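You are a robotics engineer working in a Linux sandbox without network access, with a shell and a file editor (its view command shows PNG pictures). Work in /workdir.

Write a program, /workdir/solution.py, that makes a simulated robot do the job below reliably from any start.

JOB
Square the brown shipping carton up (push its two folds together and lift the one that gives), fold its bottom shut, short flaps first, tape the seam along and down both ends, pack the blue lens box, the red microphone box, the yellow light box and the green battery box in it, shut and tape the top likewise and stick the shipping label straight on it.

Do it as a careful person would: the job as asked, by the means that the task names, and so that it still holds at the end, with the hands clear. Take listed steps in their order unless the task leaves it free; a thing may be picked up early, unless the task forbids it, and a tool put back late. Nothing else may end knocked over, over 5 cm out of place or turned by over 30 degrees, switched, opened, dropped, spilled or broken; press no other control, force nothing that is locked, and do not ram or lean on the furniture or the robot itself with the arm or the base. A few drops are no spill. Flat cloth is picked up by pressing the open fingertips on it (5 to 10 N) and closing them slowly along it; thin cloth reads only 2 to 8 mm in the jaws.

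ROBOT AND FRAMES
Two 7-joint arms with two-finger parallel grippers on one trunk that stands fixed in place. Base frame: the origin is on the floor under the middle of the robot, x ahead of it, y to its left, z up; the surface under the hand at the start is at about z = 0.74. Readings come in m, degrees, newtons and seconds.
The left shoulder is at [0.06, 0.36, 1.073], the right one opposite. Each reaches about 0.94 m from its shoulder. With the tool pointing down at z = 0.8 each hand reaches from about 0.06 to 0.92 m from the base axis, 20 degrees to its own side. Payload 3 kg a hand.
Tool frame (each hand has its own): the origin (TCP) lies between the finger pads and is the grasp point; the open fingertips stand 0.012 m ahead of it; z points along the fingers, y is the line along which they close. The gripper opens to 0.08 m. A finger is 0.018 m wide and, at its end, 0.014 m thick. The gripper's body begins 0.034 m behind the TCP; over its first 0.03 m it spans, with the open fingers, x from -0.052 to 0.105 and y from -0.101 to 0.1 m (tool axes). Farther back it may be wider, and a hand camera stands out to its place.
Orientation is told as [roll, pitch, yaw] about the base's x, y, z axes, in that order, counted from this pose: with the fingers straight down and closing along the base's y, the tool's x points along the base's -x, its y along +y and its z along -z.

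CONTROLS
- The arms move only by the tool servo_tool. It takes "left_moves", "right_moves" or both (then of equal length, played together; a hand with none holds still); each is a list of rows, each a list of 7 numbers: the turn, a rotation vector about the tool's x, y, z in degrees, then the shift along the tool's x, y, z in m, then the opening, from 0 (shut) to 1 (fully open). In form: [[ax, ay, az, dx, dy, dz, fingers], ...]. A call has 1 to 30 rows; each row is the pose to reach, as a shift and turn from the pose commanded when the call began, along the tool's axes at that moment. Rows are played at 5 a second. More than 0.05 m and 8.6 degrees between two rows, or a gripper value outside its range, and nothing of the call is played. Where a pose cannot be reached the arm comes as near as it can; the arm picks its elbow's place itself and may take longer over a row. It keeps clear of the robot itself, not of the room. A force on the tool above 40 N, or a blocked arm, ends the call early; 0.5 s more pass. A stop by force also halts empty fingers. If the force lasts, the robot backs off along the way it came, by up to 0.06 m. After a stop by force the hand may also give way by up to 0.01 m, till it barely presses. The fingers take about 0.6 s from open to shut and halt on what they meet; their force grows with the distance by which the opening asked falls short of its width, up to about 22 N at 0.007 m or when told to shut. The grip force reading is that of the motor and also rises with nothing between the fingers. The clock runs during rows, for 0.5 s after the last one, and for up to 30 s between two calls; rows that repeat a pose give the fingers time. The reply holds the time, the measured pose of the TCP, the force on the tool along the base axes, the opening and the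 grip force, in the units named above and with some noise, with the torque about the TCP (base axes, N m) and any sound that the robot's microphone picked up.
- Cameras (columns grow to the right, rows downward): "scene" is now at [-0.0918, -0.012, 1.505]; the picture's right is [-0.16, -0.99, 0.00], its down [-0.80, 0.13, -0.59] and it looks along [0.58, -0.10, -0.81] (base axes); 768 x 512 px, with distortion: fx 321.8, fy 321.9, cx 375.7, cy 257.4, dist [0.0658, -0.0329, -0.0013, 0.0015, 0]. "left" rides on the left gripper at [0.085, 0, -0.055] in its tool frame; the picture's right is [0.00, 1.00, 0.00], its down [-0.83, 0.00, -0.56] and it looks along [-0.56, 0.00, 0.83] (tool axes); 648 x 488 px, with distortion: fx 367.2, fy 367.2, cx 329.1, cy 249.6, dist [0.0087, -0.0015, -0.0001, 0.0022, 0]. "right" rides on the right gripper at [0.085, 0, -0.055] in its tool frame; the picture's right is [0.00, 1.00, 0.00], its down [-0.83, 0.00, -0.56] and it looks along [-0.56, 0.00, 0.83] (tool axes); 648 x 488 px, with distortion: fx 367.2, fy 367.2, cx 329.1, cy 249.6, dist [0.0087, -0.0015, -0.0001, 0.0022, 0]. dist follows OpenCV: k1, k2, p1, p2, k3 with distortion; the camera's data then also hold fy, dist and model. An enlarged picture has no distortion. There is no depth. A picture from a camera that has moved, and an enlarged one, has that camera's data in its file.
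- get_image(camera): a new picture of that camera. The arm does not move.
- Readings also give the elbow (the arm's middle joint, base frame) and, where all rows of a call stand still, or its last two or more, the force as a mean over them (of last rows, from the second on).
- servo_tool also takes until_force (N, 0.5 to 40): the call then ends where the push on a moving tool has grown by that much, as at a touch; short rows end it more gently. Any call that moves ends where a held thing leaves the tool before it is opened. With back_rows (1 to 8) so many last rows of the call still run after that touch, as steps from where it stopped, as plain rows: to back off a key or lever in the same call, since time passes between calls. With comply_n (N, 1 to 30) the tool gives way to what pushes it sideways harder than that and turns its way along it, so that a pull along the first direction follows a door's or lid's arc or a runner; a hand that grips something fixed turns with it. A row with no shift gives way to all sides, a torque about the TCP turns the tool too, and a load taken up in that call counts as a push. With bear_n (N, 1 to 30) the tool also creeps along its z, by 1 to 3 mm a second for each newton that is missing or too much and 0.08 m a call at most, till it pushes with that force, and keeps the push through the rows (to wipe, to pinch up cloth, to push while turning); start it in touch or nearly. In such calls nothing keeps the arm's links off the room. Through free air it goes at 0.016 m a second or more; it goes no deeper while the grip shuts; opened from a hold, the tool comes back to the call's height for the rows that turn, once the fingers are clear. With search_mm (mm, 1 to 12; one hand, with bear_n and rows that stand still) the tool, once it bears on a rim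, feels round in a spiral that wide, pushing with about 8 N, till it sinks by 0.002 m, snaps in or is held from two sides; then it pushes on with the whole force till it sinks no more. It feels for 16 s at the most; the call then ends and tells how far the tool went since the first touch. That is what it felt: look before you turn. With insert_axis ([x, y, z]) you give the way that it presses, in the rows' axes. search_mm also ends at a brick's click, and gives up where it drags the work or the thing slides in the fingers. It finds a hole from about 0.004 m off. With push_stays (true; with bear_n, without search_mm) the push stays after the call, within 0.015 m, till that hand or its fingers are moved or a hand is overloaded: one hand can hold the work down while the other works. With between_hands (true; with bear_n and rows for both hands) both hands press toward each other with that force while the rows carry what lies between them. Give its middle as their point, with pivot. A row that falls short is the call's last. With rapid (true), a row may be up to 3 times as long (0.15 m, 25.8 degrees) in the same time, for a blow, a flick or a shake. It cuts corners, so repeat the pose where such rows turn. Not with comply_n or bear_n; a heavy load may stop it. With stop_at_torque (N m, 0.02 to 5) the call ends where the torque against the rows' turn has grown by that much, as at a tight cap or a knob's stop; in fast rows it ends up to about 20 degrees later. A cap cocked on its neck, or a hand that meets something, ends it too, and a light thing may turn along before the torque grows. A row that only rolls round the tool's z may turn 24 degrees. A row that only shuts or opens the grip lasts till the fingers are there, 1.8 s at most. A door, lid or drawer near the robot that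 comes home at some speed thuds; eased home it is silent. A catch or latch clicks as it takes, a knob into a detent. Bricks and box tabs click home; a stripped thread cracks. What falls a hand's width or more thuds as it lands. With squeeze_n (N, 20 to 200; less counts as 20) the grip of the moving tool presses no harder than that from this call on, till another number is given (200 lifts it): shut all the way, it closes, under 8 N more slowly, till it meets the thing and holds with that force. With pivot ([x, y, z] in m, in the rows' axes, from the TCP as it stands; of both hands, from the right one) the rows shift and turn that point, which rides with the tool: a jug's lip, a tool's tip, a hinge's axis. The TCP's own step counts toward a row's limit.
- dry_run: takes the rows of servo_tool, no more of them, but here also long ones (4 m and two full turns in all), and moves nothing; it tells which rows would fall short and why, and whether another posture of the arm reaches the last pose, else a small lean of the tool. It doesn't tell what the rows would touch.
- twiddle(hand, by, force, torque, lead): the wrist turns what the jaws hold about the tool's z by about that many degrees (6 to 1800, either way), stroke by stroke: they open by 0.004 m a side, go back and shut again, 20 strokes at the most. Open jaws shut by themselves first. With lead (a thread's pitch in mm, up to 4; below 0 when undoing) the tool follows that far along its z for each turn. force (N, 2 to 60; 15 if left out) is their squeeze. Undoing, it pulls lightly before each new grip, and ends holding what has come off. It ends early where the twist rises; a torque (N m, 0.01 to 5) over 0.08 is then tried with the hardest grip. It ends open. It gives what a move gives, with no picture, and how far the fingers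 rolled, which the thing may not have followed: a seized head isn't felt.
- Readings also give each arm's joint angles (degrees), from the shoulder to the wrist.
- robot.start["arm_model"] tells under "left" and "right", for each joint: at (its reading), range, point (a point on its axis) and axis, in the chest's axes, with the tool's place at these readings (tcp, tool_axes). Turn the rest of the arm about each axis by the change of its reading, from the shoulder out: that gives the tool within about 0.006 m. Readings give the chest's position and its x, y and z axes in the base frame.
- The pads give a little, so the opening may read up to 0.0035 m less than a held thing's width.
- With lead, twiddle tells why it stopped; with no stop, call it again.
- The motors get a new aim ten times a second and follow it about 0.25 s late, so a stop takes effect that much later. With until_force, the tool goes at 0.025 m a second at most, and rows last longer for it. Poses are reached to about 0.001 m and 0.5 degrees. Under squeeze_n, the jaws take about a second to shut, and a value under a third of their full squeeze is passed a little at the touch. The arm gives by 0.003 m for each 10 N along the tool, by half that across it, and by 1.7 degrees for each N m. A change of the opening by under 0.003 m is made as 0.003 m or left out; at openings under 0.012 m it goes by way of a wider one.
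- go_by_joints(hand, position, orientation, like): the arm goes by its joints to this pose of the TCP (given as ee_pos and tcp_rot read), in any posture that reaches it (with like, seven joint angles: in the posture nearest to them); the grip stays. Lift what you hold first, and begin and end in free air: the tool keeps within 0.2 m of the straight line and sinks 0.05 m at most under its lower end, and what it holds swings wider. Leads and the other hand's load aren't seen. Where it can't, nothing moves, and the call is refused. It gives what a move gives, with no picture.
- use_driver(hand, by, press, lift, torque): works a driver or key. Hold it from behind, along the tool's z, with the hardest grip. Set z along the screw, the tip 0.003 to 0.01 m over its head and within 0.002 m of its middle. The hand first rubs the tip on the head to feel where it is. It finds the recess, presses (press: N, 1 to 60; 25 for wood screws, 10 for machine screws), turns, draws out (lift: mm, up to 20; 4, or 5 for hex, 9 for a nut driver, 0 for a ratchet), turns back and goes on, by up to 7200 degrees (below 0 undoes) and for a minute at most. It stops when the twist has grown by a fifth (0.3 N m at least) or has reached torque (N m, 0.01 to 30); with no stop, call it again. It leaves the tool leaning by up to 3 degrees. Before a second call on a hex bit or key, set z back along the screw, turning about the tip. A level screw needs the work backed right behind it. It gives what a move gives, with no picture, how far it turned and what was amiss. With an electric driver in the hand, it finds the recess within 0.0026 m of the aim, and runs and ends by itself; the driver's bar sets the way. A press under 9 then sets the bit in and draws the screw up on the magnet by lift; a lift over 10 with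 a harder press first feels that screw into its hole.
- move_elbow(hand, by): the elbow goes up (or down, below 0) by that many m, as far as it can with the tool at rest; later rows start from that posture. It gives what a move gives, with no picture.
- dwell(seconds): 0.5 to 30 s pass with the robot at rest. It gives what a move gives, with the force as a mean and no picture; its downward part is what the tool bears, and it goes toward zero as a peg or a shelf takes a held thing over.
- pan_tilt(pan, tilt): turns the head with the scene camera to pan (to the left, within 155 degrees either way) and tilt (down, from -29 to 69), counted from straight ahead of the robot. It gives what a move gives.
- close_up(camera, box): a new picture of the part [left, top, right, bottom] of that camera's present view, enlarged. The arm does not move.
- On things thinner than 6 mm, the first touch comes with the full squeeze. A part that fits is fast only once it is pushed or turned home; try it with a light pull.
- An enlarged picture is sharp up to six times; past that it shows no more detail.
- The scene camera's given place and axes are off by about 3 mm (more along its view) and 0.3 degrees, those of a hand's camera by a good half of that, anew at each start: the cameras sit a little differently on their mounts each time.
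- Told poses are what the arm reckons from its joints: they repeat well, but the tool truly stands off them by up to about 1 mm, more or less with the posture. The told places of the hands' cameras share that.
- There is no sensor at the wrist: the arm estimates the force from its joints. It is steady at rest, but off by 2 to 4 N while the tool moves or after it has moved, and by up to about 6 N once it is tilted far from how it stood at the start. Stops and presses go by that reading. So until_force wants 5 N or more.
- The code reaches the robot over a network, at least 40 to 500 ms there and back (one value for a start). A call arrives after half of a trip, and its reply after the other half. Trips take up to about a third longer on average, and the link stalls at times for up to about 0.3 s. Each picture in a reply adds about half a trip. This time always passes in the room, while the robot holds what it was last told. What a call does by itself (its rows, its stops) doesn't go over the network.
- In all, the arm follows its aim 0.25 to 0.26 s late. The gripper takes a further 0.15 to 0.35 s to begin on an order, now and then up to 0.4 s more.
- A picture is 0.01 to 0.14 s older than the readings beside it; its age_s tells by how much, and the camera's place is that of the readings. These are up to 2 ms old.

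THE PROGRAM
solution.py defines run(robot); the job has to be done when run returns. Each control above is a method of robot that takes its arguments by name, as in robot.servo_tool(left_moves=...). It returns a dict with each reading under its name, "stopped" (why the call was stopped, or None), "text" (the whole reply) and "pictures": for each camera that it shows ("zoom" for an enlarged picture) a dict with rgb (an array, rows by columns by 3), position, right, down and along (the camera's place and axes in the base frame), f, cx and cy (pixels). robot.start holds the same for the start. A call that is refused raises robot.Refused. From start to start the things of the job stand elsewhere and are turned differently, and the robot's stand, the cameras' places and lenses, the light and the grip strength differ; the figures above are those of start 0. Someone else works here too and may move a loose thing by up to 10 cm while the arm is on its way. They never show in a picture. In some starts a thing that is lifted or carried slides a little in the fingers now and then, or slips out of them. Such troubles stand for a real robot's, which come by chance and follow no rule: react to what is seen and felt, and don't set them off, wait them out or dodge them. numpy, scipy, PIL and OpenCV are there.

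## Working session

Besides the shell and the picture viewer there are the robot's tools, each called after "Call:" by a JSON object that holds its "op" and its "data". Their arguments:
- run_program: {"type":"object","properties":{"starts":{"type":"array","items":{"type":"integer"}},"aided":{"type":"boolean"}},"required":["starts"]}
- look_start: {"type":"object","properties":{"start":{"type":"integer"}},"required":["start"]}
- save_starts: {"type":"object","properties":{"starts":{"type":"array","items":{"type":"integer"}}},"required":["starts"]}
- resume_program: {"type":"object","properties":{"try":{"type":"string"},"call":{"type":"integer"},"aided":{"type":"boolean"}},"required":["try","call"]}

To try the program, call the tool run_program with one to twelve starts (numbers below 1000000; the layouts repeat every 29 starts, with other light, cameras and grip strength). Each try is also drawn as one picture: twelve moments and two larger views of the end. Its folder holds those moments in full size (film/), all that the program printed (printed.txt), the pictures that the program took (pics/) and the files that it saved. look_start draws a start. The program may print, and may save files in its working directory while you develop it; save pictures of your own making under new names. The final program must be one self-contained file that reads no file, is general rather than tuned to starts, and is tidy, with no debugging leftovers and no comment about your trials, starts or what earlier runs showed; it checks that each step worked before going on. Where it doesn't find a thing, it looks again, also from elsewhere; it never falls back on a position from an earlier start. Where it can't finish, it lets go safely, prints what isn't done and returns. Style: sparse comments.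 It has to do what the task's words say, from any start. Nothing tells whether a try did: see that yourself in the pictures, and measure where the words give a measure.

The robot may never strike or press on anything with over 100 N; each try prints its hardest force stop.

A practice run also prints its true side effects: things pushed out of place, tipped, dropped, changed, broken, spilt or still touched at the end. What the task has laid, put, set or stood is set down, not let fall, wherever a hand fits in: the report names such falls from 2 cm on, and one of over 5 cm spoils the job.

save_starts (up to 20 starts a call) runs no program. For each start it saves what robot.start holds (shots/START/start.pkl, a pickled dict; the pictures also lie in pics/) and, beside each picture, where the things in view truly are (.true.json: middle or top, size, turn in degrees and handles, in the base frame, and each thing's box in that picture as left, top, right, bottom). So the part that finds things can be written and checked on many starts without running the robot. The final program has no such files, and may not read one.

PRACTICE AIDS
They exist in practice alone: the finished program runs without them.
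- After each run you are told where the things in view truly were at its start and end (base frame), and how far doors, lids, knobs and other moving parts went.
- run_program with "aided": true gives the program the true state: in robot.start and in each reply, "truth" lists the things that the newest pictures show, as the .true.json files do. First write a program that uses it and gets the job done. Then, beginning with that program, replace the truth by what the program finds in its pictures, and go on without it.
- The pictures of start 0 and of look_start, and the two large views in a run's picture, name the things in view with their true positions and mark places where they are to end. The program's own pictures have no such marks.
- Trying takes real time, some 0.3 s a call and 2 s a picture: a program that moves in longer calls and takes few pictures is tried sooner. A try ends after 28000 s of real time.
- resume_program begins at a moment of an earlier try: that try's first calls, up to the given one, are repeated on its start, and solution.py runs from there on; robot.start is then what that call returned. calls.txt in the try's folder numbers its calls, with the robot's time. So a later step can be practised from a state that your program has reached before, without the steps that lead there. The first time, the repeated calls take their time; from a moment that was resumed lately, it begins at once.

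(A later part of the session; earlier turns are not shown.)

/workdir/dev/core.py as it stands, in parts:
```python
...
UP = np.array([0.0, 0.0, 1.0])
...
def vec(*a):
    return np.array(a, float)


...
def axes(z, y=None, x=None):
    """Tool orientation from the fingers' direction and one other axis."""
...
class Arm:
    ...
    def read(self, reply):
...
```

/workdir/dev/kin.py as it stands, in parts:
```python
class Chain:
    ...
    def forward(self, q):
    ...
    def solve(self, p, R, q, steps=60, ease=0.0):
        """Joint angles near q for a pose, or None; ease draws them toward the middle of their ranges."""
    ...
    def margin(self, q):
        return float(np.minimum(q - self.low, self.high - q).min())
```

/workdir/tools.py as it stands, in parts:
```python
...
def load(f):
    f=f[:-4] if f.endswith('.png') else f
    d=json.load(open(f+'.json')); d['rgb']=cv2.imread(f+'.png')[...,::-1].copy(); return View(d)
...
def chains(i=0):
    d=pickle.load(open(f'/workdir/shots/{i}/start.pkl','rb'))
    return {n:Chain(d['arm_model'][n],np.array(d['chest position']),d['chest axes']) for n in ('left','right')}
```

View /workdir/v/a.png

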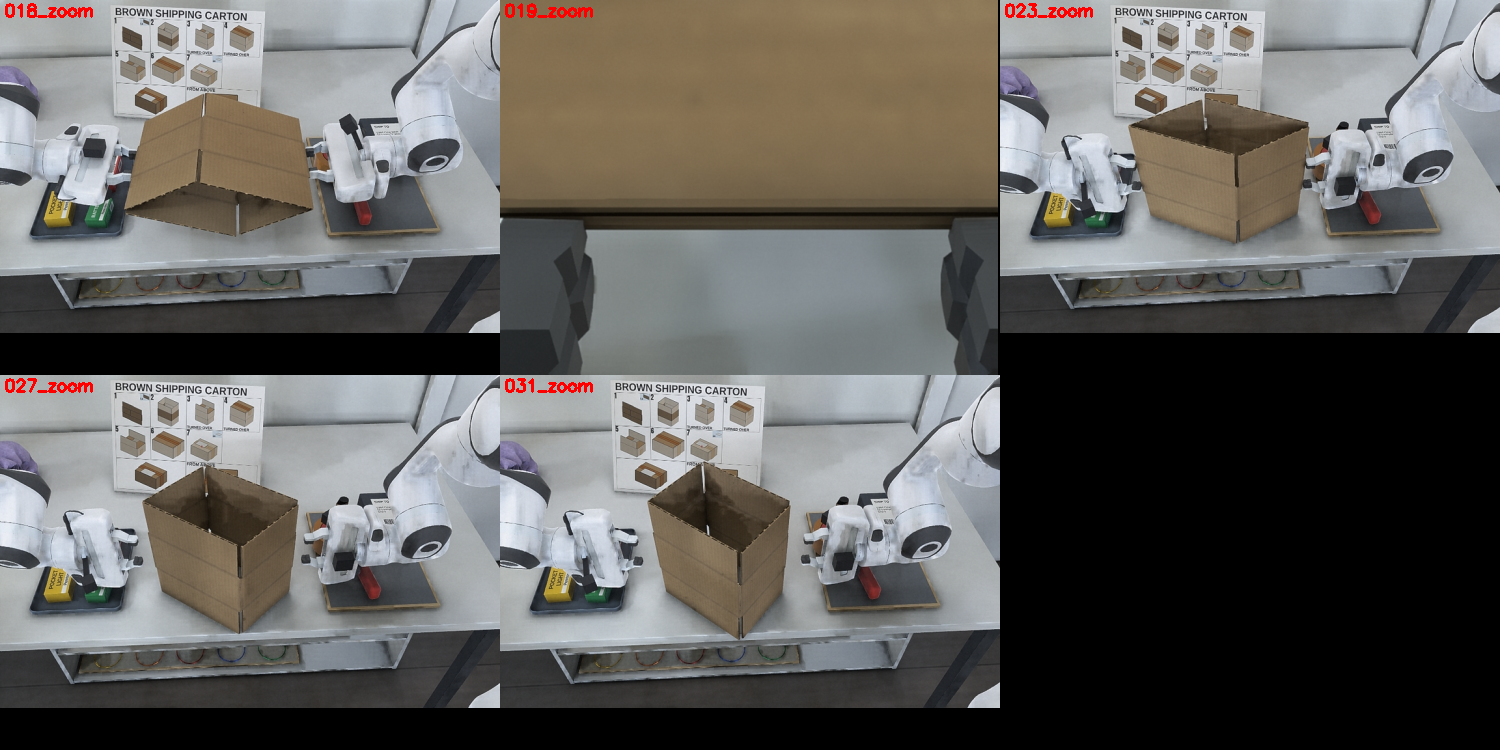

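```bash
cd /workdir && cat dev/core.py dev/kin.py dev/dbg.py dev/gun.py && cat mk.sh
```

```text
import math

import cv2
import numpy as np
from scipy.spatial.transform import Rotation

UP = np.array([0.0, 0.0, 1.0])
DOWN_POSE = np.diag([-1.0, 1.0, -1.0])
CAM_AT = np.array([0.085, 0.0, -0.055])
CAM_ALONG = np.array([-0.562, 0.0, 0.827])


class Failed(Exception):
    pass


def vec(*a):
    return np.array(a, float)


def unit(v):
    v = np.asarray(v, float)
    return v / np.linalg.norm(v)


def turn(axis, deg):
    return Rotation.from_rotvec(unit(axis) * math.radians(deg)).as_matrix()


def rotvec(R):
    return np.degrees(Rotation.from_matrix(R).as_rotvec())


def axes(z, y=None, x=None):
    """Tool orientation from the fingers' direction and one other axis."""
    z = unit(z)
    if y is None:
        y = np.cross(z, x)
    y = unit(y - np.dot(y, z) * z)
    return np.column_stack([np.cross(y, z), y, z])


def down(yaw=0.0):
    return turn(UP, yaw) @ DOWN_POSE


class Arm:
    def __init__(self, name):
        self.name = name
        self.p = self.R = self.g = None

    def read(self, reply):
        n = self.name
        self.at = np.array(reply[n + "_ee_pos"], float)
        self.rot = Rotation.from_euler("xyz", reply[n + "_tcp_rot"], degrees=True).as_matrix() @ DOWN_POSE
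        self.force = np.array(reply[n + "_wrist_force"], float)
        self.torque = np.array(reply[n + "_ft_torque"], float)
        self.width = float(reply[n + "_gripper_width"])
        self.joints = np.array(reply[n + "_joint angles"], float)

    def sync(self):
        self.p, self.R = self.at.copy(), self.rot.copy()


class Rig:
    def __init__(self, robot):
        self.robot = robot
        self.left, self.right = Arm("left"), Arm("right")
        self.arms = (self.left, self.right)
        self.take(robot.start)
        for a in self.arms:
            a.sync()
            a.g = min(1.0, a.width / 0.08)

    def take(self, reply):
        self.reply = reply
        if "left_ee_pos" in reply:
            for a in self.arms:
                a.read(reply)
        return reply

    def move(self, paths, speed=0.2, spin=40.0, hold=0, **options):
        """Play waypoints (p, R, g; None keeps) for one or both arms; returns why it stopped, or None."""
        arms = list(paths)
        count = max(len(w) for w in paths.values())
        now = {a: (a.p, a.R, a.g) for a in arms}
        rows = {a: [] for a in arms}
        for i in range(count):
            goal, n = {}, 1
            for a in arms:
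                w = paths[a][i] if i < len(paths[a]) else ()
                w = tuple(w) + (None,) * (3 - len(w))
                goal[a] = tuple(o if v is None else v for v, o in zip(w, now[a]))
                n = max(n, math.ceil(np.linalg.norm(goal[a][0] - now[a][0]) / (speed * 0.2) - 1e-6),
                        math.ceil(np.linalg.norm(rotvec(goal[a][1] @ now[a][1].T)) / (spin * 0.2) - 1e-6))
            for a in arms:
                (p0, R0, g0), (p1, R1, g1) = now[a], goal[a]
                rv = np.radians(rotvec(R1 @ R0.T))
                for k in range(1, n + 1):
                    t = k / n
                    rows[a].append((p0 + (p1 - p0) * t, Rotation.from_rotvec(rv * t).as_matrix() @ R0, g1))
                now[a] = goal[a]
        for a in arms:
            rows[a] += [now[a]] * hold
        total = len(rows[arms[0]])
        size = math.ceil(total / math.ceil(total / 30))
        for s in range(0, total, size):
            stopped = self.play({a: rows[a][s:s + size] for a in arms}, options)
            if stopped:
                return stopped
        return None

    def play(self, rows, options):
        args = {}
        for a, part in rows.items():
            args[a.name + "_moves"] = [
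                [round(float(v), 5) for v in (*rotvec(a.R.T @ R), *(a.R.T @ (p - a.p)), g)] for p, R, g in part]
        reply = self.take(self.robot.servo_tool(**args, **options))
        for a, part in rows.items():
            a.p, a.R, a.g = part[-1]
            if reply["stopped"] or "bear_n" in options or "comply_n" in options:
                a.sync()
        return reply["stopped"]

    def go(self, arm, p=None, R=None, g=None, **options):
        return self.move({arm: [(p, R, g)]}, **options)

    def swing(self, arm, p, R, like=None):
        rpy = Rotation.from_matrix(R @ DOWN_POSE).as_euler("xyz", degrees=True)
        args = {} if like is None else {"like": [float(v) for v in like]}
        self.take(self.robot.go_by_joints(hand=arm.name, position=[float(v) for v in p],
                                          orientation=[float(v) for v in rpy], **args))
        arm.sync()

    def picture(self, camera, box=None):
        if box is None:
            return self.take(self.robot.get_image(camera=camera))["pictures"][camera]
        return self.take(self.robot.close_up(camera=camera, box=[int(round(v)) for v in box]))["pictures"]["zoom"]


class View:
    def __init__(self, pic):
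        self.rgb = pic["rgb"]
        self.at = np.array(pic["position"], float)
        u, _, vt = np.linalg.svd(np.column_stack([pic["right"], pic["down"], pic["along"]]))
        self.R = u @ vt
        self.K = np.array([[pic["f"], 0, pic["cx"]], [0, pic.get("fy", pic["f"]), pic["cy"]], [0, 0, 1.0]])
        self.dist = np.array(pic.get("dist", np.zeros(5)), float)

    def pixels(self, points):
        points = np.asarray(points, float)
        c = (points - self.at) @ self.R
        depth = np.maximum(c[..., 2], 1e-6)
        x, y = np.clip(c[..., 0] / depth, -1.6, 1.6), np.clip(c[..., 1] / depth, -1.6, 1.6)
        k1, k2, p1, p2, k3 = self.dist
        r2 = x * x + y * y
        k = 1 + r2 * (k1 + r2 * (k2 + r2 * k3))
        u = x * k + 2 * p1 * x * y + p2 * (r2 + 2 * x * x)
        v = y * k + p1 * (r2 + 2 * y * y) + 2 * p2 * x * y
        return np.stack([u * self.K[0, 0] + self.K[0, 2], v * self.K[1, 1] + self.K[1, 2]], -1)

    def rays(self, pixels):
        n = cv2.undistortPoints(np.asarray(pixels, float).reshape(-1, 1, 2), self.K, self.dist).reshape(-1, 2)
        return np.column_stack([n, np.ones(len(n))]) @ self.R.T

    def on_plane(self, pixels, point, normal=UP):
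        d = self.rays(pixels)
        return self.at + d * (np.dot(point - self.at, normal) / (d @ normal))[:, None]

    def sample(self, points, image=None):
        uv = self.pixels(points).astype(np.float32)
        return cv2.remap(self.rgb if image is None else image, uv[..., 0], uv[..., 1], cv2.INTER_LINEAR)


class Chain:
    """Kinematics of one arm, from the model given at the start."""

    def __init__(self, model, chest, chest_axes):
        C = np.array(chest_axes, float).T
        self.q0 = np.array(model["at"], float)
        self.low, self.high = np.array(model["range"], float).T
        self.point = np.array(model["point"]) @ C.T + chest
        self.axis = np.array([unit(a) for a in model["axis"]]) @ C.T
        self.tcp = C @ np.array(model["tcp"]) + chest
        self.tool = Rotation.from_matrix(C @ np.array(model["tool_axes"]).T).as_matrix()

    def forward(self, q):
        R, t = np.eye(3), np.zeros(3)
        points, spins = np.zeros((7, 3)), np.zeros((7, 3))
        steps = Rotation.from_rotvec(self.axis * np.radians(q - self.q0)[:, None]).as_matrix()
        for i in range(7):
            points[i], spins[i] = R @ self.point[i] + t, R @ self.axis[i]
            R = R @ steps[i]
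            t = points[i] - R @ self.point[i]
        return R @ self.tcp + t, R @ self.tool, points, spins

    def solve(self, p, R, q, steps=60, ease=0.0):
        """Joint angles near q for a pose, or None; ease draws them toward the middle of their ranges."""
        q = np.array(q, float)
        middle, half = (self.low + self.high) / 2, (self.high - self.low) / 2
        for i in range(steps):
            at, rot, points, spins = self.forward(q)
            error = np.concatenate([p - at, 0.3 * np.radians(rotvec(R @ rot.T))])
            near = np.linalg.norm(error) < 3e-4
            if near and (not ease or i >= steps // 2):
                return q
            J = np.vstack([np.cross(spins, at - points).T, 0.3 * spins.T])
            inverse = J.T @ np.linalg.inv(J @ J.T + 1e-4 * np.eye(6))
            dq = inverse @ error
            if ease and i < steps // 2:
                dq -= ease * (np.eye(7) - inverse @ J) @ ((q - middle) / half) ** 5
            q = np.clip(q + np.degrees(dq) * min(1.0, 0.4 / max(np.abs(dq).max(), 1e-9)), self.low + 1, self.high - 1)
        return None

    def margin(self, q):
        return float(np.minimum(q - self.low, self.high - q).min())
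np.set_printoptions(precision=4, suppress=True, linewidth=200)
ALL = False
def T(rig, name):
    for t in rig.reply.get('truth') or []:
        if t['name'] == name or t['name'] == 'brown shipping carton ' + name: return t
def view_pose(target, along, dist, y):
    along = unit(along); y = unit(np.asarray(y, float) - np.dot(y, along) * along)
    C = axes(along, y=y); Ct = axes(CAM_ALONG, y=vec(0, 1, 0))
    R = C @ Ct.T
    return np.asarray(target) - along * dist - R @ CAM_AT, R
def angles(rig):
    out = []
    for t in rig.reply.get('truth') or []:
        n = t['name'].replace('brown shipping carton', 'C')
        if 'now' in t and (abs(t['now']) > 0.9 or ALL): out.append(''.join(w[0] for w in n.split()[1:]) + '=%.0f' % t['now'])
        elif n == 'C': out.append('C%s y%.0f t%.0f' % (t['centre'], t['yaw'], t['tilt']))
    return ' '.join(sorted(out))
def st(rig, tag='', arms=None):
    s = '#%d %s ' % (rig.robot._n, tag)
    for a in arms or rig.arms:
        s += '%s%s e%.1f F%s w%.1f ' % (a.name[0].upper(), np.round(a.at, 3).tolist(), 1000 * np.linalg.norm(a.at - a.p), np.round(a.force).astype(int).tolist(), a.width * 1000)
    print(s, angles(rig), (rig.reply.get('stopped') or '')[:90])
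def gun_pose(roller, travel, phi, grasp_u=0.06):
    """TCP pose that puts the roller's middle at a point."""
    f = math.radians(phi)
    h = travel * math.cos(f) + UP * math.sin(f); v = -travel * math.sin(f) + UP * math.cos(f)
    return roller + h * (0.236 - grasp_u) + v * 0.0318, axes(np.cross(h, v), y=v)
def gst(rig, tag):
    t = T(rig, 'red tape gun'); R = rig.right
    print(tag, 'e', np.round(1000*(R.at-R.p),1), 'r', np.round(rotvec(R.rot@R.R.T),1), 'F', R.force, 'w', R.width, None if not t else np.round(1000*R.rot.T @ (vec(*t['centre']) - R.at)), rig.reply['stopped'], [l for l in rig.reply['text'].split('\n') if 'sound' in l or 'hear' in l])
#!/bin/bash
cat dev/core.py dev/kin.py dev/dbg.py "$@" > solution.py && python3 -m py_compile solution.py
```

```bash
cd /workdir && cat dev/e2.py && cat tools.py && cat sheet.py && ls runs | tail -30 && cat runs/017_start25/calls.txt | cut -c1-200
```

```text
def run(robot):
    rig = Rig(robot); L, R = rig.arms
    rig.picture('scene')
    def frame():
        t = T(rig, 'brown shipping carton'); c = vec(*t['centre'][:2], 0.74); a = math.radians(t['yaw'])
        return c, vec(math.cos(a), math.sin(a), 0), vec(-math.sin(a), math.cos(a), 0)
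    c, ex, ey = frame()
    rig.move({L: [(c - 0.05 * ex + 0.1 * UP, down(0), 1)], R: [(c + 0.21 * ex + 0.1 * UP, down(0), 1)]})
    rig.move({L: [(c - 0.05 * ex + 0.0185 * UP,)], R: [(c + 0.21 * ex + 0.0225 * UP,)]}, speed=0.1, hold=2)
    rig.move({a: [(a.p + 0.018 * ex,), (a.p + 0.018 * ex + 0.06 * UP,)] for a in rig.arms}, speed=0.08)
    c, ex, ey = frame()
    mid = c + 0.08 * ex
    def pose(th, push, hl, hr, tilt=0, roll=0):
        t = math.radians(th)
        d = math.sqrt(0.22 ** 2 + 0.16 ** 2 + 2 * 0.22 * 0.16 * math.cos(t)) + 0.004 * math.sin(t / 2)
        w = math.sqrt(d * d - (hl - hr) ** 2)
        Q = turn(ex, -roll)
        RL, RR = Q @ turn(ey, -tilt) @ axes(-UP, x=-ex), Q @ turn(ey, tilt) @ axes(-UP, x=-ex)
        A = mid - w / 2 * ex + hl * UP; B = mid + w / 2 * ex + hr * UP; u = unit(B - A)
        return {L: (A + u * push - RL @ vec(-0.009, 0, 0.012), RL, 0.6), R: (B - u * push - RR @ vec(0.009, 0, 0.012), RR, 0.6)}
    def go(*ps, **k): return rig.move({a: [p[a] for p in ps] for a in rig.arms}, **k)
    zl, zr = 0.0015, 0.007
    p = pose(0, -0.008, zl, zr)
    go({a: (p[a][0] + 0.06 * UP,) + p[a][1:] for a in p}); go(p, speed=0.1)
    go(pose(0, 0.0125, zl, zr), speed=0.03, hold=1); st(rig)
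    go(pose(0, 0.0125, zl + 0.02, zr), speed=0.01); st(rig)
    go(pose(10, 0.010, 0.04, zr), pose(15, 0.007, 0.06, zr), speed=0.03); st(rig)
    go(pose(20, 0.005, 0.09, 0.03), pose(30, 0.003, 0.13, 0.12, 10), pose(40, 0.003, 0.16, 0.16, 20), speed=0.08); st(rig)
    for tilt in (45, 65, 85):
        go(pose(45, 0.003, 0.17, 0.17, tilt), speed=0.05, spin=20); st(rig)
    rig.picture('scene', [200,130,560,370]); rig.picture('right', [204,250,444,430])
    go(*[pose(50, 0.003, 0.18, 0.18, 85, r) for r in (30, 60, 90)], speed=0.05, spin=30); st(rig)
    go(pose(50, 0.003, 0.136, 0.136, 85, 90), speed=0.05); st(rig)
    rig.picture('scene', [200,130,560,370])
    for top in (120, 135):
        go(*[pose(t, 0.002, 0.135, 0.135, 85, 90) for t in range(60, top + 1, 15)], speed=0.05, hold=2); st(rig)
        go(pose(55, 0.002, 0.135, 0.135, 85, 90), speed=0.05, hold=3); st(rig)
        rig.picture('scene', [200,130,560,370])
    print(L.joints, R.joints)
import json,cv2,numpy as np,sys
exec(open('/workdir/dev/core.py').read())
np.set_printoptions(precision=4, suppress=True, linewidth=200)
def load(f):
    f=f[:-4] if f.endswith('.png') else f
    d=json.load(open(f+'.json')); d['rgb']=cv2.imread(f+'.png')[...,::-1].copy(); return View(d)
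def tri(*obs):
    A=np.zeros((3,3));b=np.zeros(3)
    for v,px in obs:
        d=unit(v.rays([px])[0]); M=np.eye(3)-np.outer(d,d); A+=M; b+=M@v.at
    p=np.linalg.solve(A,b); return p,[np.round(v.pixels(p)-px,1) for v,px in obs]
def ortho(v,o,ex,ey,xr,yr,res,grid=0.01):
    xs=np.arange(xr[0],xr[1],res); ys=np.arange(yr[1],yr[0],-res)
    P=np.asarray(o,float)+xs[None,:,None]*np.asarray(ex,float)+ys[:,None,None]*np.asarray(ey,float)
    im=v.sample(P)[...,::-1].copy(); ov=im.copy()
    if grid:
        for x in np.arange(np.ceil(xr[0]/grid)*grid,xr[1],grid):
            c=int(round((x-xr[0])/res)); cv2.line(ov,(c,0),(c,im.shape[0]),(0,255,255),1); cv2.putText(im,'%d'%round(x*1000),(c+2,12),0,0.38,(0,0,255),1)
        for y in np.arange(np.ceil(yr[0]/grid)*grid,yr[1],grid):
            c=int(round((yr[1]-y)/res)); cv2.line(ov,(0,c),(im.shape[1],c),(0,255,255),1); cv2.putText(im,'%d'%round(y*1000),(2,c-2),0,0.38,(0,0,255),1)
        im=cv2.addWeighted(im,0.75,ov,0.25,0)
    return im
exec(open('/workdir/dev/kin.py').read())
import pickle
def chains(i=0):
    d=pickle.load(open(f'/workdir/shots/{i}/start.pkl','rb'))
    return {n:Chain(d['arm_model'][n],np.array(d['chest position']),d['chest axes']) for n in ('left','right')}
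import sys,cv2,numpy as np,glob,os
# usage: sheet.py out cols width files...
out,cols,w=sys.argv[1],int(sys.argv[2]),int(sys.argv[3]); fs=sys.argv[4:]
h=w*3//4 if not all(cv2.imread(f).shape[1]==768 for f in fs) else w*2//3
ims=[]
for f in fs:
    im=cv2.imread(f); s=min(w/im.shape[1],h/im.shape[0]); im=cv2.resize(im,None,fx=s,fy=s,interpolation=cv2.INTER_AREA if s<1 else cv2.INTER_CUBIC)
    c=np.zeros((h,w,3),np.uint8); c[:im.shape[0],:im.shape[1]]=im[:h,:w]
    cv2.putText(c,os.path.basename(f)[:-4],(4,16),0,0.55,(0,0,255),2); ims.append(c)
while len(ims)%cols: ims.append(np.zeros_like(ims[0]))
cv2.imwrite(out,np.vstack([np.hstack(ims[i:i+cols]) for i in range(0,len(ims),cols)]))
003_start1
004_start0
005_start0
006_start0
007_start0
008_start0
009_start19
010_start25
011_start25
012_start25
013_start25
014_start25
015_start25
016_start25
017_start25
1 0.2 s get_image
2 2.7 s servo_tool
3 4.9 s servo_tool
4 6.9 s servo_tool
5 10.1 s servo_tool
6 11.5 s servo_tool
7 13.3 s servo_tool
8 16.1 s servo_tool
9 18.5 s servo_tool
10 21.4 s servo_tool
11 23.8 s servo_tool
12 25.6 s servo_tool
13 27.3 s servo_tool
14 27.6 s close_up
15 28.1 s close_up
16 32.1 s servo_tool
17 33.9 s servo_tool
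18 34.2 s close_up
19 37.3 s servo_tool
20 40.1 s servo_tool
21 40.4 s close_up
22 44.1 s servo_tool
23 47.5 s servo_tool
24 47.8 s close_up
```

```bash
cd /workdir && ls runs/017_start25 runs/017_start25/pics && cat runs/017_start25/printed.txt | cut -c1-260 && python3 -c "
import json
d=json.load(open('shots/25/pics/000_scene.true.json'))
for t in (d if isinstance(d,list) else d.get('things',d)): print(t)
"
```

```text
runs/017_start25:
calls.txt
film
film.png
pics
printed.txt
solution.py

runs/017_start25/pics:
000_left.json
000_left.png
000_right.json
000_right.png
000_scene.json
000_scene.png
001_scene.json
001_scene.png
018_zoom.json
018_zoom.png
019_zoom.json
019_zoom.png
023_zoom.json
023_zoom.png
027_zoom.json
027_zoom.png
031_zoom.json
031_zoom.png
#8  L[0.562, 0.216, 0.754] e11.5 F[-3, 28, 2] w48.1 R[0.548, -0.18, 0.758] e12.0 F[0, -27, 1] w48.1  C[0.558, 0.098, 0.742] y-92 t0 bw=178 lw=2 
#9  L[0.562, 0.215, 0.772] e11.0 F[1, 27, -2] w48.1 R[0.548, -0.18, 0.758] e11.8 F[1, -27, -2] w48.1  C[0.558, 0.098, 0.751] y-92 t5 bw=174 lw=6 
#10  L[0.562, 0.212, 0.811] e5.8 F[-1, 14, 0] w48.1 R[0.548, -0.177, 0.758] e6.5 F[0, -14, -2] w48.1  C[0.558, 0.099, 0.77] y-92 t15 bw=163 lw=17 
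#11  L[0.561, 0.208, 0.908] e1.0 F[-1, 3, -1] w48.1 R[0.548, -0.173, 0.907] e2.0 F[0, -2, -2] w48.1  C[0.557, 0.092, 0.866] y-92 t17 bw=139 lw=41 
#12  L[0.561, 0.207, 0.912] e0.6 F[-2, 4, 0] w48.1 R[0.548, -0.172, 0.912] e1.2 F[0, -3, -2] w48.1  C[0.557, 0.09, 0.872] y-92 t19 bw=134 lw=46 
#13  L[0.561, 0.206, 0.907] e0.7 F[-1, 3, -2] w48.1 R[0.548, -0.171, 0.907] e1.2 F[-2, -1, -5] w48.1  C[0.557, 0.09, 0.871] y-92 t19 bw=133 lw=47 
#14  L[0.56, 0.205, 0.902] e0.8 F[-2, 5, -1] w48.1 R[0.548, -0.169, 0.902] e0.9 F[-1, 0, -4] w48.1  C[0.556, 0.09, 0.868] y-92 t20 bw=132 lw=48 
#17  L[0.553, 0.202, 0.92] e0.8 F[-3, 3, -1] w47.8 R[0.54, -0.166, 0.92] e0.8 F[0, 0, -5] w48.1  C[0.512, 0.089, 0.92] y-115 t90 bw=126 lw=54 rw=54 
#18  L[0.553, 0.202, 0.876] e0.2 F[-2, 3, -1] w47.8 R[0.54, -0.166, 0.876] e1.0 F[-1, -1, -4] w47.8  C[0.511, 0.089, 0.875] y-115 t90 bw=127 lw=53 rw=53 
#20  L[0.55, 0.13, 0.874] e1.0 F[-1, 4, -3] w48.1 R[0.543, -0.093, 0.874] e0.8 F[0, 2, -5] w48.1  C[0.473, 0.043, 0.873] y-138 t90 bw=59 lw=121 rw=121 
#21  L[0.553, 0.198, 0.876] e0.7 F[-3, 0, -2] w48.1 R[0.54, -0.163, 0.875] e0.5 F[0, 4, -5] w48.1  C[0.493, 0.074, 0.871] y-126 t90 bw=100 lw=80 rw=80 
#23  L[0.55, 0.111, 0.875] e2.2 F[-2, 7, -2] w48.1 R[0.543, -0.074, 0.874] e2.1 F[0, -3, -3] w47.8  C[0.469, 0.031, 0.872] y-143 t90 bw=45 lw=135 rw=135 
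#24  L[0.553, 0.198, 0.875] e0.6 F[-3, -1, -3] w48.1 R[0.54, -0.162, 0.875] e0.5 F[0, 3, -4] w48.1  C[0.485, 0.07, 0.871] y-131 t90 bw=88 lw=92 rw=92 
[-50.1  50.8  46.7 121.6  54.6  68.4 -57.4] [ -4.6  34.5   3.4 124.9  84.9  90.1 110.7]
{'name': 'brown shipping carton', 'centre': [0.557, 0.113, 0.742], 'size': [0.22, 0.101, 0.004], 'yaw': -92.0, 'tilt': 0, 'foot_top_z': [0.74, 0.743]}
{'name': 'blue lens box', 'centre': [0.708, 0.387, 0.766], 'size': [0.058, 0.058, 0.044], 'yaw': -86.0, 'tilt': 0, 'foot_top_z': [0.744, 0.788], 'box': [242, 238, 264, 261]}
{'name': 'brown shipping carton inside', 'top': [0.512, 0.115, 0.823], 'size': [0.208, 0.148], 'yaw': -92.0}
{'name': 'red microphone box', 'centre': [0.682, 0.299, 0.76], 'size': [0.1, 0.044, 0.032], 'yaw': -2.0, 'tilt': 0, 'foot_top_z': [0.744, 0.776], 'box': [268, 242, 289, 268]}
{'name': 'yellow light box', 'centre': [0.575, 0.389, 0.759], 'size': [0.085, 0.052, 0.03], 'yaw': 3.0, 'tilt': 0, 'foot_top_z': [0.744, 0.774], 'box': [231, 267, 256, 294]}
{'name': 'green battery box', 'centre': [0.558, 0.299, 0.758], 'size': [0.066, 0.044, 0.028], 'yaw': -5.0, 'tilt': 0, 'foot_top_z': [0.744, 0.772], 'box': [261, 273, 283, 294]}
{'name': 'shipping label', 'centre': [0.7, -0.397, 0.825], 'size': [0.076, 0.114, 0.0], 'yaw': -90.0, 'tilt': 0, 'foot_top_z': [0.824, 0.826], 'box': [466, 219, 498, 242]}
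{'name': 'brown shipping carton back bottom flap', 'centre': [0.459, -0.043, 0.751], 'handles': [[0.426, -0.077, 0.751]], 'moves': 'turns', 'axis': [-0.04, -1.0, 0.0], 'pivot': [0.5, -0.045, 0.751], 'now': 0.0, 'shut_open': [90.0, 0.0], 'box': [345, 294, 418, 317]}
{'name': 'brown shipping carton back wall', 'centre': [0.551, -0.047, 0.751], 'moves': 'turns', 'axis': [-1.0, 0.04, 0.0], 'pivot': [0.546, -0.157, 0.749], 'now': 178.0, 'shut_open': [90.0, 0.0], 'box': [345, 269, 417, 296]}
{'name': 'brown shipping carton back top flap', 'centre': [0.642, -0.05, 0.751], 'handles': [[0.674, -0.052, 0.751]], 'moves': 'turns', 'axis': [0.04, 1.0, 0.0], 'pivot': [0.601, -0.049, 0.751], 'now': 0.0, 'shut_open': [90.0, 0.0], 'box': [348, 252, 413, 270]}
{'name': 'brown shipping carton front bottom flap', 'centre': [0.466, 0.117, 0.742], 'handles': [[0.435, 0.154, 0.742]], 'moves': 'turns', 'axis': [0.04, 1.0, 0.0], 'pivot': [0.506, 0.115, 0.742], 'now': 0.0, 'shut_open': [90.0, 0.0], 'box': [290, 297, 364, 320]}
{'name': 'shallow goods tray', 'centre': [0.63, 0.345, 0.747], 'size': [0.2, 0.26, 0.014], 'yaw': -90.0, 'tilt': 0, 'foot_top_z': [0.74, 0.754], 'box': [220, 241, 298, 303]}
{'name': 'brown shipping carton left bottom flap', 'centre': [0.471, 0.147, 0.748], 'handles': [[0.438, 0.122, 0.749]], 'moves': 'turns', 'axis': [-0.04, -1.0, 0.03], 'pivot': [0.511, 0.145, 0.748], 'now': 0.0, 'shut_open': [90.0, 0.0], 'box': [290, 294, 345, 318]}
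{'name': 'brown shipping carton left wall', 'centre': [0.558, 0.143, 0.748], 'moves': 'turns', 'axis': [-1.0, 0.04, 0.0], 'pivot': [0.555, 0.063, 0.749], 'now': 2.0, 'shut_open': [90.0, 0.0], 'box': [295, 271, 348, 296]}
{'name': 'brown shipping carton front top flap', 'centre': [0.648, 0.109, 0.742], 'handles': [[0.68, 0.108, 0.742]], 'moves': 'turns', 'axis': [-0.04, -1.0, 0.0], 'pivot': [0.608, 0.111, 0.742], 'now': 0.0, 'shut_open': [90.0, 0.0], 'box': [347, 255, 349, 271]}
{'name': 'brown shipping carton left top flap', 'centre': [0.646, 0.14, 0.748], 'handles': [[0.678, 0.138, 0.748]], 'moves': 'turns', 'axis': [0.04, 1.0, -0.03], 'pivot': [0.605, 0.141, 0.748], 'now': 0.0, 'shut_open': [90.0, 0.0], 'box': [301, 254, 348, 273]}
```

View /workdir/start0/pics/000_scene.png

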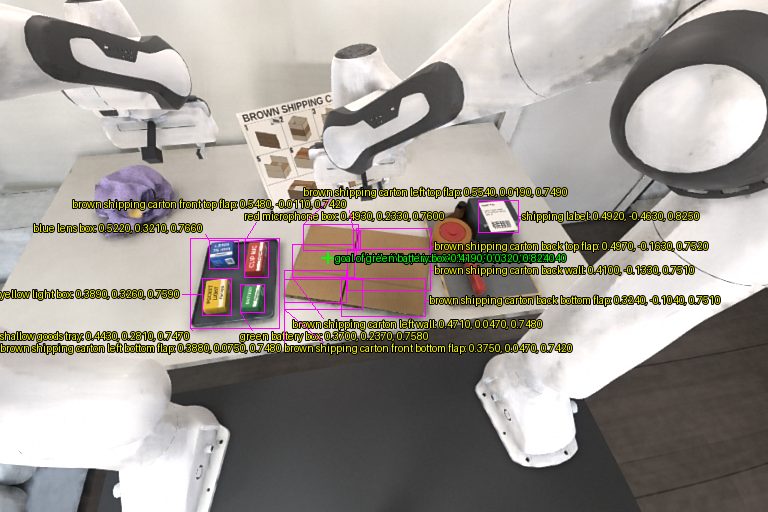

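View /workdir/runs/017_start25/pics/031_zoom.png

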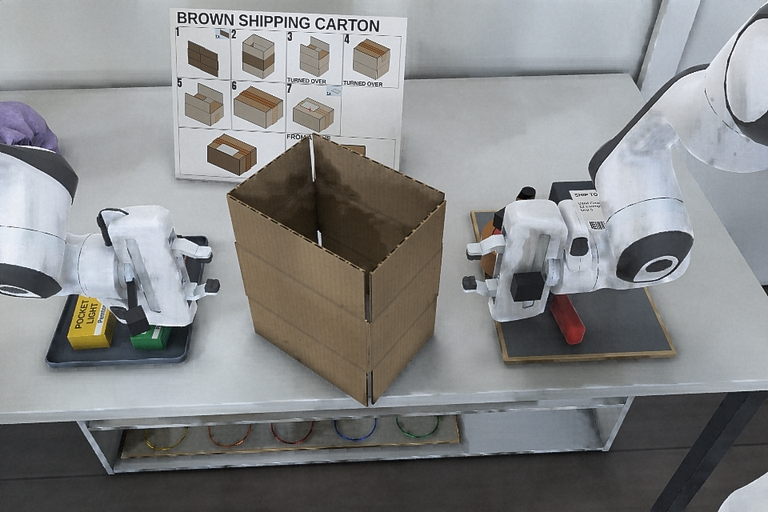

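```bash
cd /workdir && ls runs/017_start25/film v; python3 -c "
import pickle
d=pickle.load(open('shots/25/start.pkl','rb'))
for n in ('left','right'): print(d['arm_model'][n]['range'], d['arm_model'][n]['at'])
print(d['text'][:1500])
"; nproc; free -g
```

```text
runs/017_start25/film:
00_0s.png
01_0s.png
02_7s.png
03_7s.png
04_13s.png
05_18s.png
06_24s.png
07_32s.png
08_37s.png
09_37s.png
10_44s.png
11_48s.png

v:
a.png
b.png
m0.png
m12.png
m18.png
m24.png
m6.png
[[-164.0, 164.0], [-99.0, 99.0], [-164.0, 164.0], [6.0, 174.0], [-164.0, 164.0], [-33.0, 179.0], [-209.0, 119.0]] [-0.79, -16.63, 0.56, 137.04, 0.19, 59.67, -0.4]
[[-164.0, 164.0], [-99.0, 99.0], [-164.0, 164.0], [6.0, 174.0], [-164.0, 164.0], [-33.0, 179.0], [-209.0, 119.0]] [14.65, -1.47, 22.21, 124.44, 0.66, 56.93, 36.48]
time: 0.0
left_ee_pos: [0.509, 0.3618, 1.069]
left_tcp_rot: [0.0, 0.1, 0.0]
left_wrist_force: [0.0, 0.0, 0.0]
left_ft_torque: [0.0, 0.0, 0.0]
left_gripper_width: 0.08
left_gripper_force: 0.0
left_joint angles: [-0.8, -16.6, 0.6, 137.0, 0.2, 59.7, -0.4]
left_elbow: [0.048, 0.3589, 1.399]
right_ee_pos: [0.4833, -0.0411, 1.0434]
right_tcp_rot: [0.0, 0.0, 0.0]
right_wrist_force: [0.0, 0.0, 0.0]
right_ft_torque: [0.0, 0.0, 0.0]
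right_gripper_width: 0.08
right_gripper_force: 0.2
right_joint angles: [14.6, -1.5, 22.2, 124.4, 0.7, 56.9, 36.5]
right_elbow: [0.1181, -0.3129, 1.391]
chest position: [0.0, -0.0, 1.073]
chest axes: [[1.0, 0.0004, 0.0], [-0.0004, 1.0, 0.0], [0.0, 0.0, 1.0]]
head pan, tilt: [-2.9, 45.6]
2
               total        used        free      shared  buff/cache   available
Mem:               3           0           3           0           0           3
Swap:              0           0           0
```

```bash
cd /workdir
cat > ik_tape.py <<'E'
exec(open('/workdir/tools.py').read())
import itertools
ch=chains(25)['right']
def gp(roller,t,phi,beta,flip,gu=0.06):
    f=math.radians(phi); h=t*math.cos(f)+UP*math.sin(f); v=-t*math.sin(f)+UP*math.cos(f)
    b=math.radians(beta); z=np.cross(h,v)*math.cos(b)-h*math.sin(b)
    return roller+h*(0.236-gu)+v*0.0318, axes(z,y=v*flip)
def path(c,top,yaw,beta,flip):
    t=vec(math.cos(math.radians(yaw)),math.sin(math.radians(yaw)),0); C=vec(c[0],c[1],top); o=[]
    for s,z,phi in [(-.15,-.055,145),(-.126,-.055,145),(-.126,0,130),(-.11,.012,100),(-.05,.012,80),(0.03,.012,80),(.11,.012,60),(.126,0,35),(.126,-.055,25),(.126,-.055,70)]:
        o.append(gp(C+t*s+UP*z,t,phi,beta,flip))
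    return o
rng=np.random.default_rng(0)
seeds=[np.array(s,float) for s in ([0,20,0,125,85,90,-45],[-30,40,0,110,85,90,45],[-30,40,0,110,85,90,-135],[30,40,-30,120,-60,40,-45],[0,20,0,130,0,30,-100],[0,20,0,130,0,30,40],[-50,50,0,130,-90,60,-45],[-40,30,-20,140,90,40,-45])]
def best(P):
    b=(-1,None)
    for q in seeds:
        q=ch.solve(*P[4],q,steps=50,ease=0.2)
        if q is None: continue
        m=ch.margin(q); q4=q
        for seq in (P[3::-1],P[5:]):
            q=q4
            for p in seq:
                q=ch.solve(*p,q,steps=16,ease=0.1)
                if q is None: m=-1;break
                m=min(m,ch.margin(q))
                pts=ch.forward(q)[2]
                if pts[3,2]<0.95: m=min(m,0)
            if m<0:break
        if m>b[0]: b=(m,q4)
    return b
for beta in (0,35):
  for yaw in (90,120,150,180,210,229):
    for flip in (1,-1):
        r=[best(path(c,top,yaw,beta,flip)) for c,top in (((.52,-.1),.925),((.52,-.1),.845),((.55,.02),.925),((.64,.11),.925),((.64,.11),.845))]
        print(beta,yaw,flip,[int(x[0]) for x in r],None if r[2][1] is None else np.round(r[2][1]).astype(int),flush=True)
E
time python3 ik_tape.py
```

```text
0 90 1 [-1, -1, -1, -1, -1] None
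0 90 -1 [-1, -1, -1, -1, -1] None
0 120 1 [-1, -1, -1, -1, -1] None
0 120 -1 [-1, -1, -1, -1, -1] None
0 150 1 [-1, -1, -1, -1, -1] None
0 150 -1 [-1, -1, -1, -1, -1] None
0 180 1 [-1, -1, -1, -1, -1] None
0 180 -1 [-1, -1, -1, -1, -1] None
0 210 1 [-1, -1, -1, -1, -1] None
0 210 -1 [-1, -1, -1, -1, -1] None
0 229 1 [-1, -1, -1, -1, -1] None
0 229 -1 [-1, -1, -1, -1, -1] None
35 90 1 [15, 2, -1, -1, -1] None
35 90 -1 [7, -1, -1, -1, -1] None
35 120 1 [-1, -1, -1, 7, -1] None
35 120 -1 [12, 1, 18, 17, 4] [-51 -13  84 139   1 -12   3]
35 150 1 [3, 1, -1, -1, -1] None
35 150 -1 [11, 2, 13, -1, -1] [  -4    2   41  123   84   12 -106]
35 180 1 [-1, -1, -1, -1, -1] None
35 180 -1 [-1, -1, -1, -1, -1] None
35 210 1 [-1, -1, -1, -1, -1] None
35 210 -1 [-1, -1, -1, -1, -1] None
35 229 1 [-1, -1, -1, -1, -1] None
35 229 -1 [-1, -1, -1, -1, -1] None
real	0m7.755s
user	0m7.747s
sys	0m0.108s
```

```bash
cd /workdir && cat > ik_tape2.py <<'E'
src=open('/workdir/ik_tape.py').read().split('for beta in')[0]; exec(src)
def pt(p):
    b=-1
    for i in range(12):
        q=ch.solve(*p,rng.uniform(ch.low,ch.high)*0.6+0.2*(ch.low+ch.high),steps=80,ease=0.2)
        if q is not None and ch.forward(q)[2][3,2]>0.9: b=max(b,ch.margin(q))
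    return int(b)
print(np.round(ch.point,3)); print(np.round(ch.axis,2)); print(ch.tcp)
for beta in (0,30):
  for yaw in (60,90,120,150,180,210,240,270):
    print(beta,yaw,[[pt(p) for p in path((.55,.02),.925,yaw,beta,flip)[1:]] for flip in (1,-1)],flush=True)
E
time python3 ik_tape2.py
```

```text
[[ 0.06  -0.36   1.073]
 [ 0.06  -0.36   1.073]
 [ 0.052 -0.362  1.389]
 [ 0.118 -0.313  1.391]
 [ 0.413 -0.094  1.25 ]
 [ 0.413 -0.094  1.25 ]
 [ 0.483 -0.041  1.143]]
[[ 0.    0.    1.  ]
 [-0.25  0.97  0.  ]
 [-0.02 -0.01  1.  ]
 [-0.6   0.8  -0.01]
 [ 0.67  0.5  -0.55]
 [-0.6   0.8  -0.  ]
 [-0.   -0.   -1.  ]]
[ 0.4832 -0.0412  1.0434]
0 60 [[10, 10, 26, 48, 65, 53, -1, -1, 51], [10, 10, 7, 15, 19, 34, -1, -1, 21]]
0 90 [[8, 8, 24, 36, 46, 62, 55, 47, 42], [15, 5, 20, 29, 14, 17, 24, 46, 13]]
0 120 [[20, 12, -1, -1, 2, 22, 31, 38, 20], [20, 11, -1, -1, -1, 13, 21, 21, -1]]
0 150 [[35, 24, 53, 31, 18, -1, -1, -1, -1], [51, 56, 49, 28, 18, -1, -1, -1, -1]]
0 180 [[-1, 14, 52, 58, 43, 22, 11, 9, 25], [-1, 40, 64, 58, 44, 24, 20, 4, 23]]
0 210 [[-1, -1, 33, 67, 64, 37, 24, 23, 39], [-1, -1, 35, 67, 64, 37, 18, 15, 39]]
0 240 [[-1, -1, -1, 42, 50, 57, 59, 58, 57], [-1, -1, -1, 42, 57, 49, 33, 24, 51]]
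0 270 [[-1, -1, -1, -1, -1, 24, 26, 27, 26], [-1, -1, -1, -1, -1, 26, 26, 15, 25]]
30 60 [[6, 6, 26, 55, 72, -1, -1, -1, 49], [7, 12, 21, 38, 42, -1, -1, -1, 40]]
30 90 [[9, 16, 31, 43, 54, 71, 43, -1, 70], [9, 19, 35, 36, 46, 45, 43, -1, 35]]
30 120 [[12, 27, 42, 37, 44, 56, 66, 60, 54], [54, 50, 46, 42, 45, 42, 53, 54, 35]]
30 150 [[4, 11, 33, 50, 44, 35, 36, 38, 27], [48, 64, 65, 50, 46, 37, 34, 33, 28]]
30 180 [[-1, -1, 34, 58, 46, 31, 10, -1, 32], [-1, -1, 64, 60, 46, 28, 8, -1, 29]]
30 210 [[-1, -1, -1, 66, 61, 29, 6, 3, 32], [-1, -1, -1, 76, 62, 28, 6, -1, 31]]
30 240 [[-1, -1, -1, 55, 73, 58, 41, 41, 59], [-1, -1, -1, 58, 73, 43, 31, 29, 55]]
30 270 [[-1, -1, -1, -1, 32, 56, 56, 55, 57], [-1, -1, -1, -1, 34, 45, 29, 21, 47]]
real	0m28.624s
user	0m28.753s
sys	0m0.064s
```

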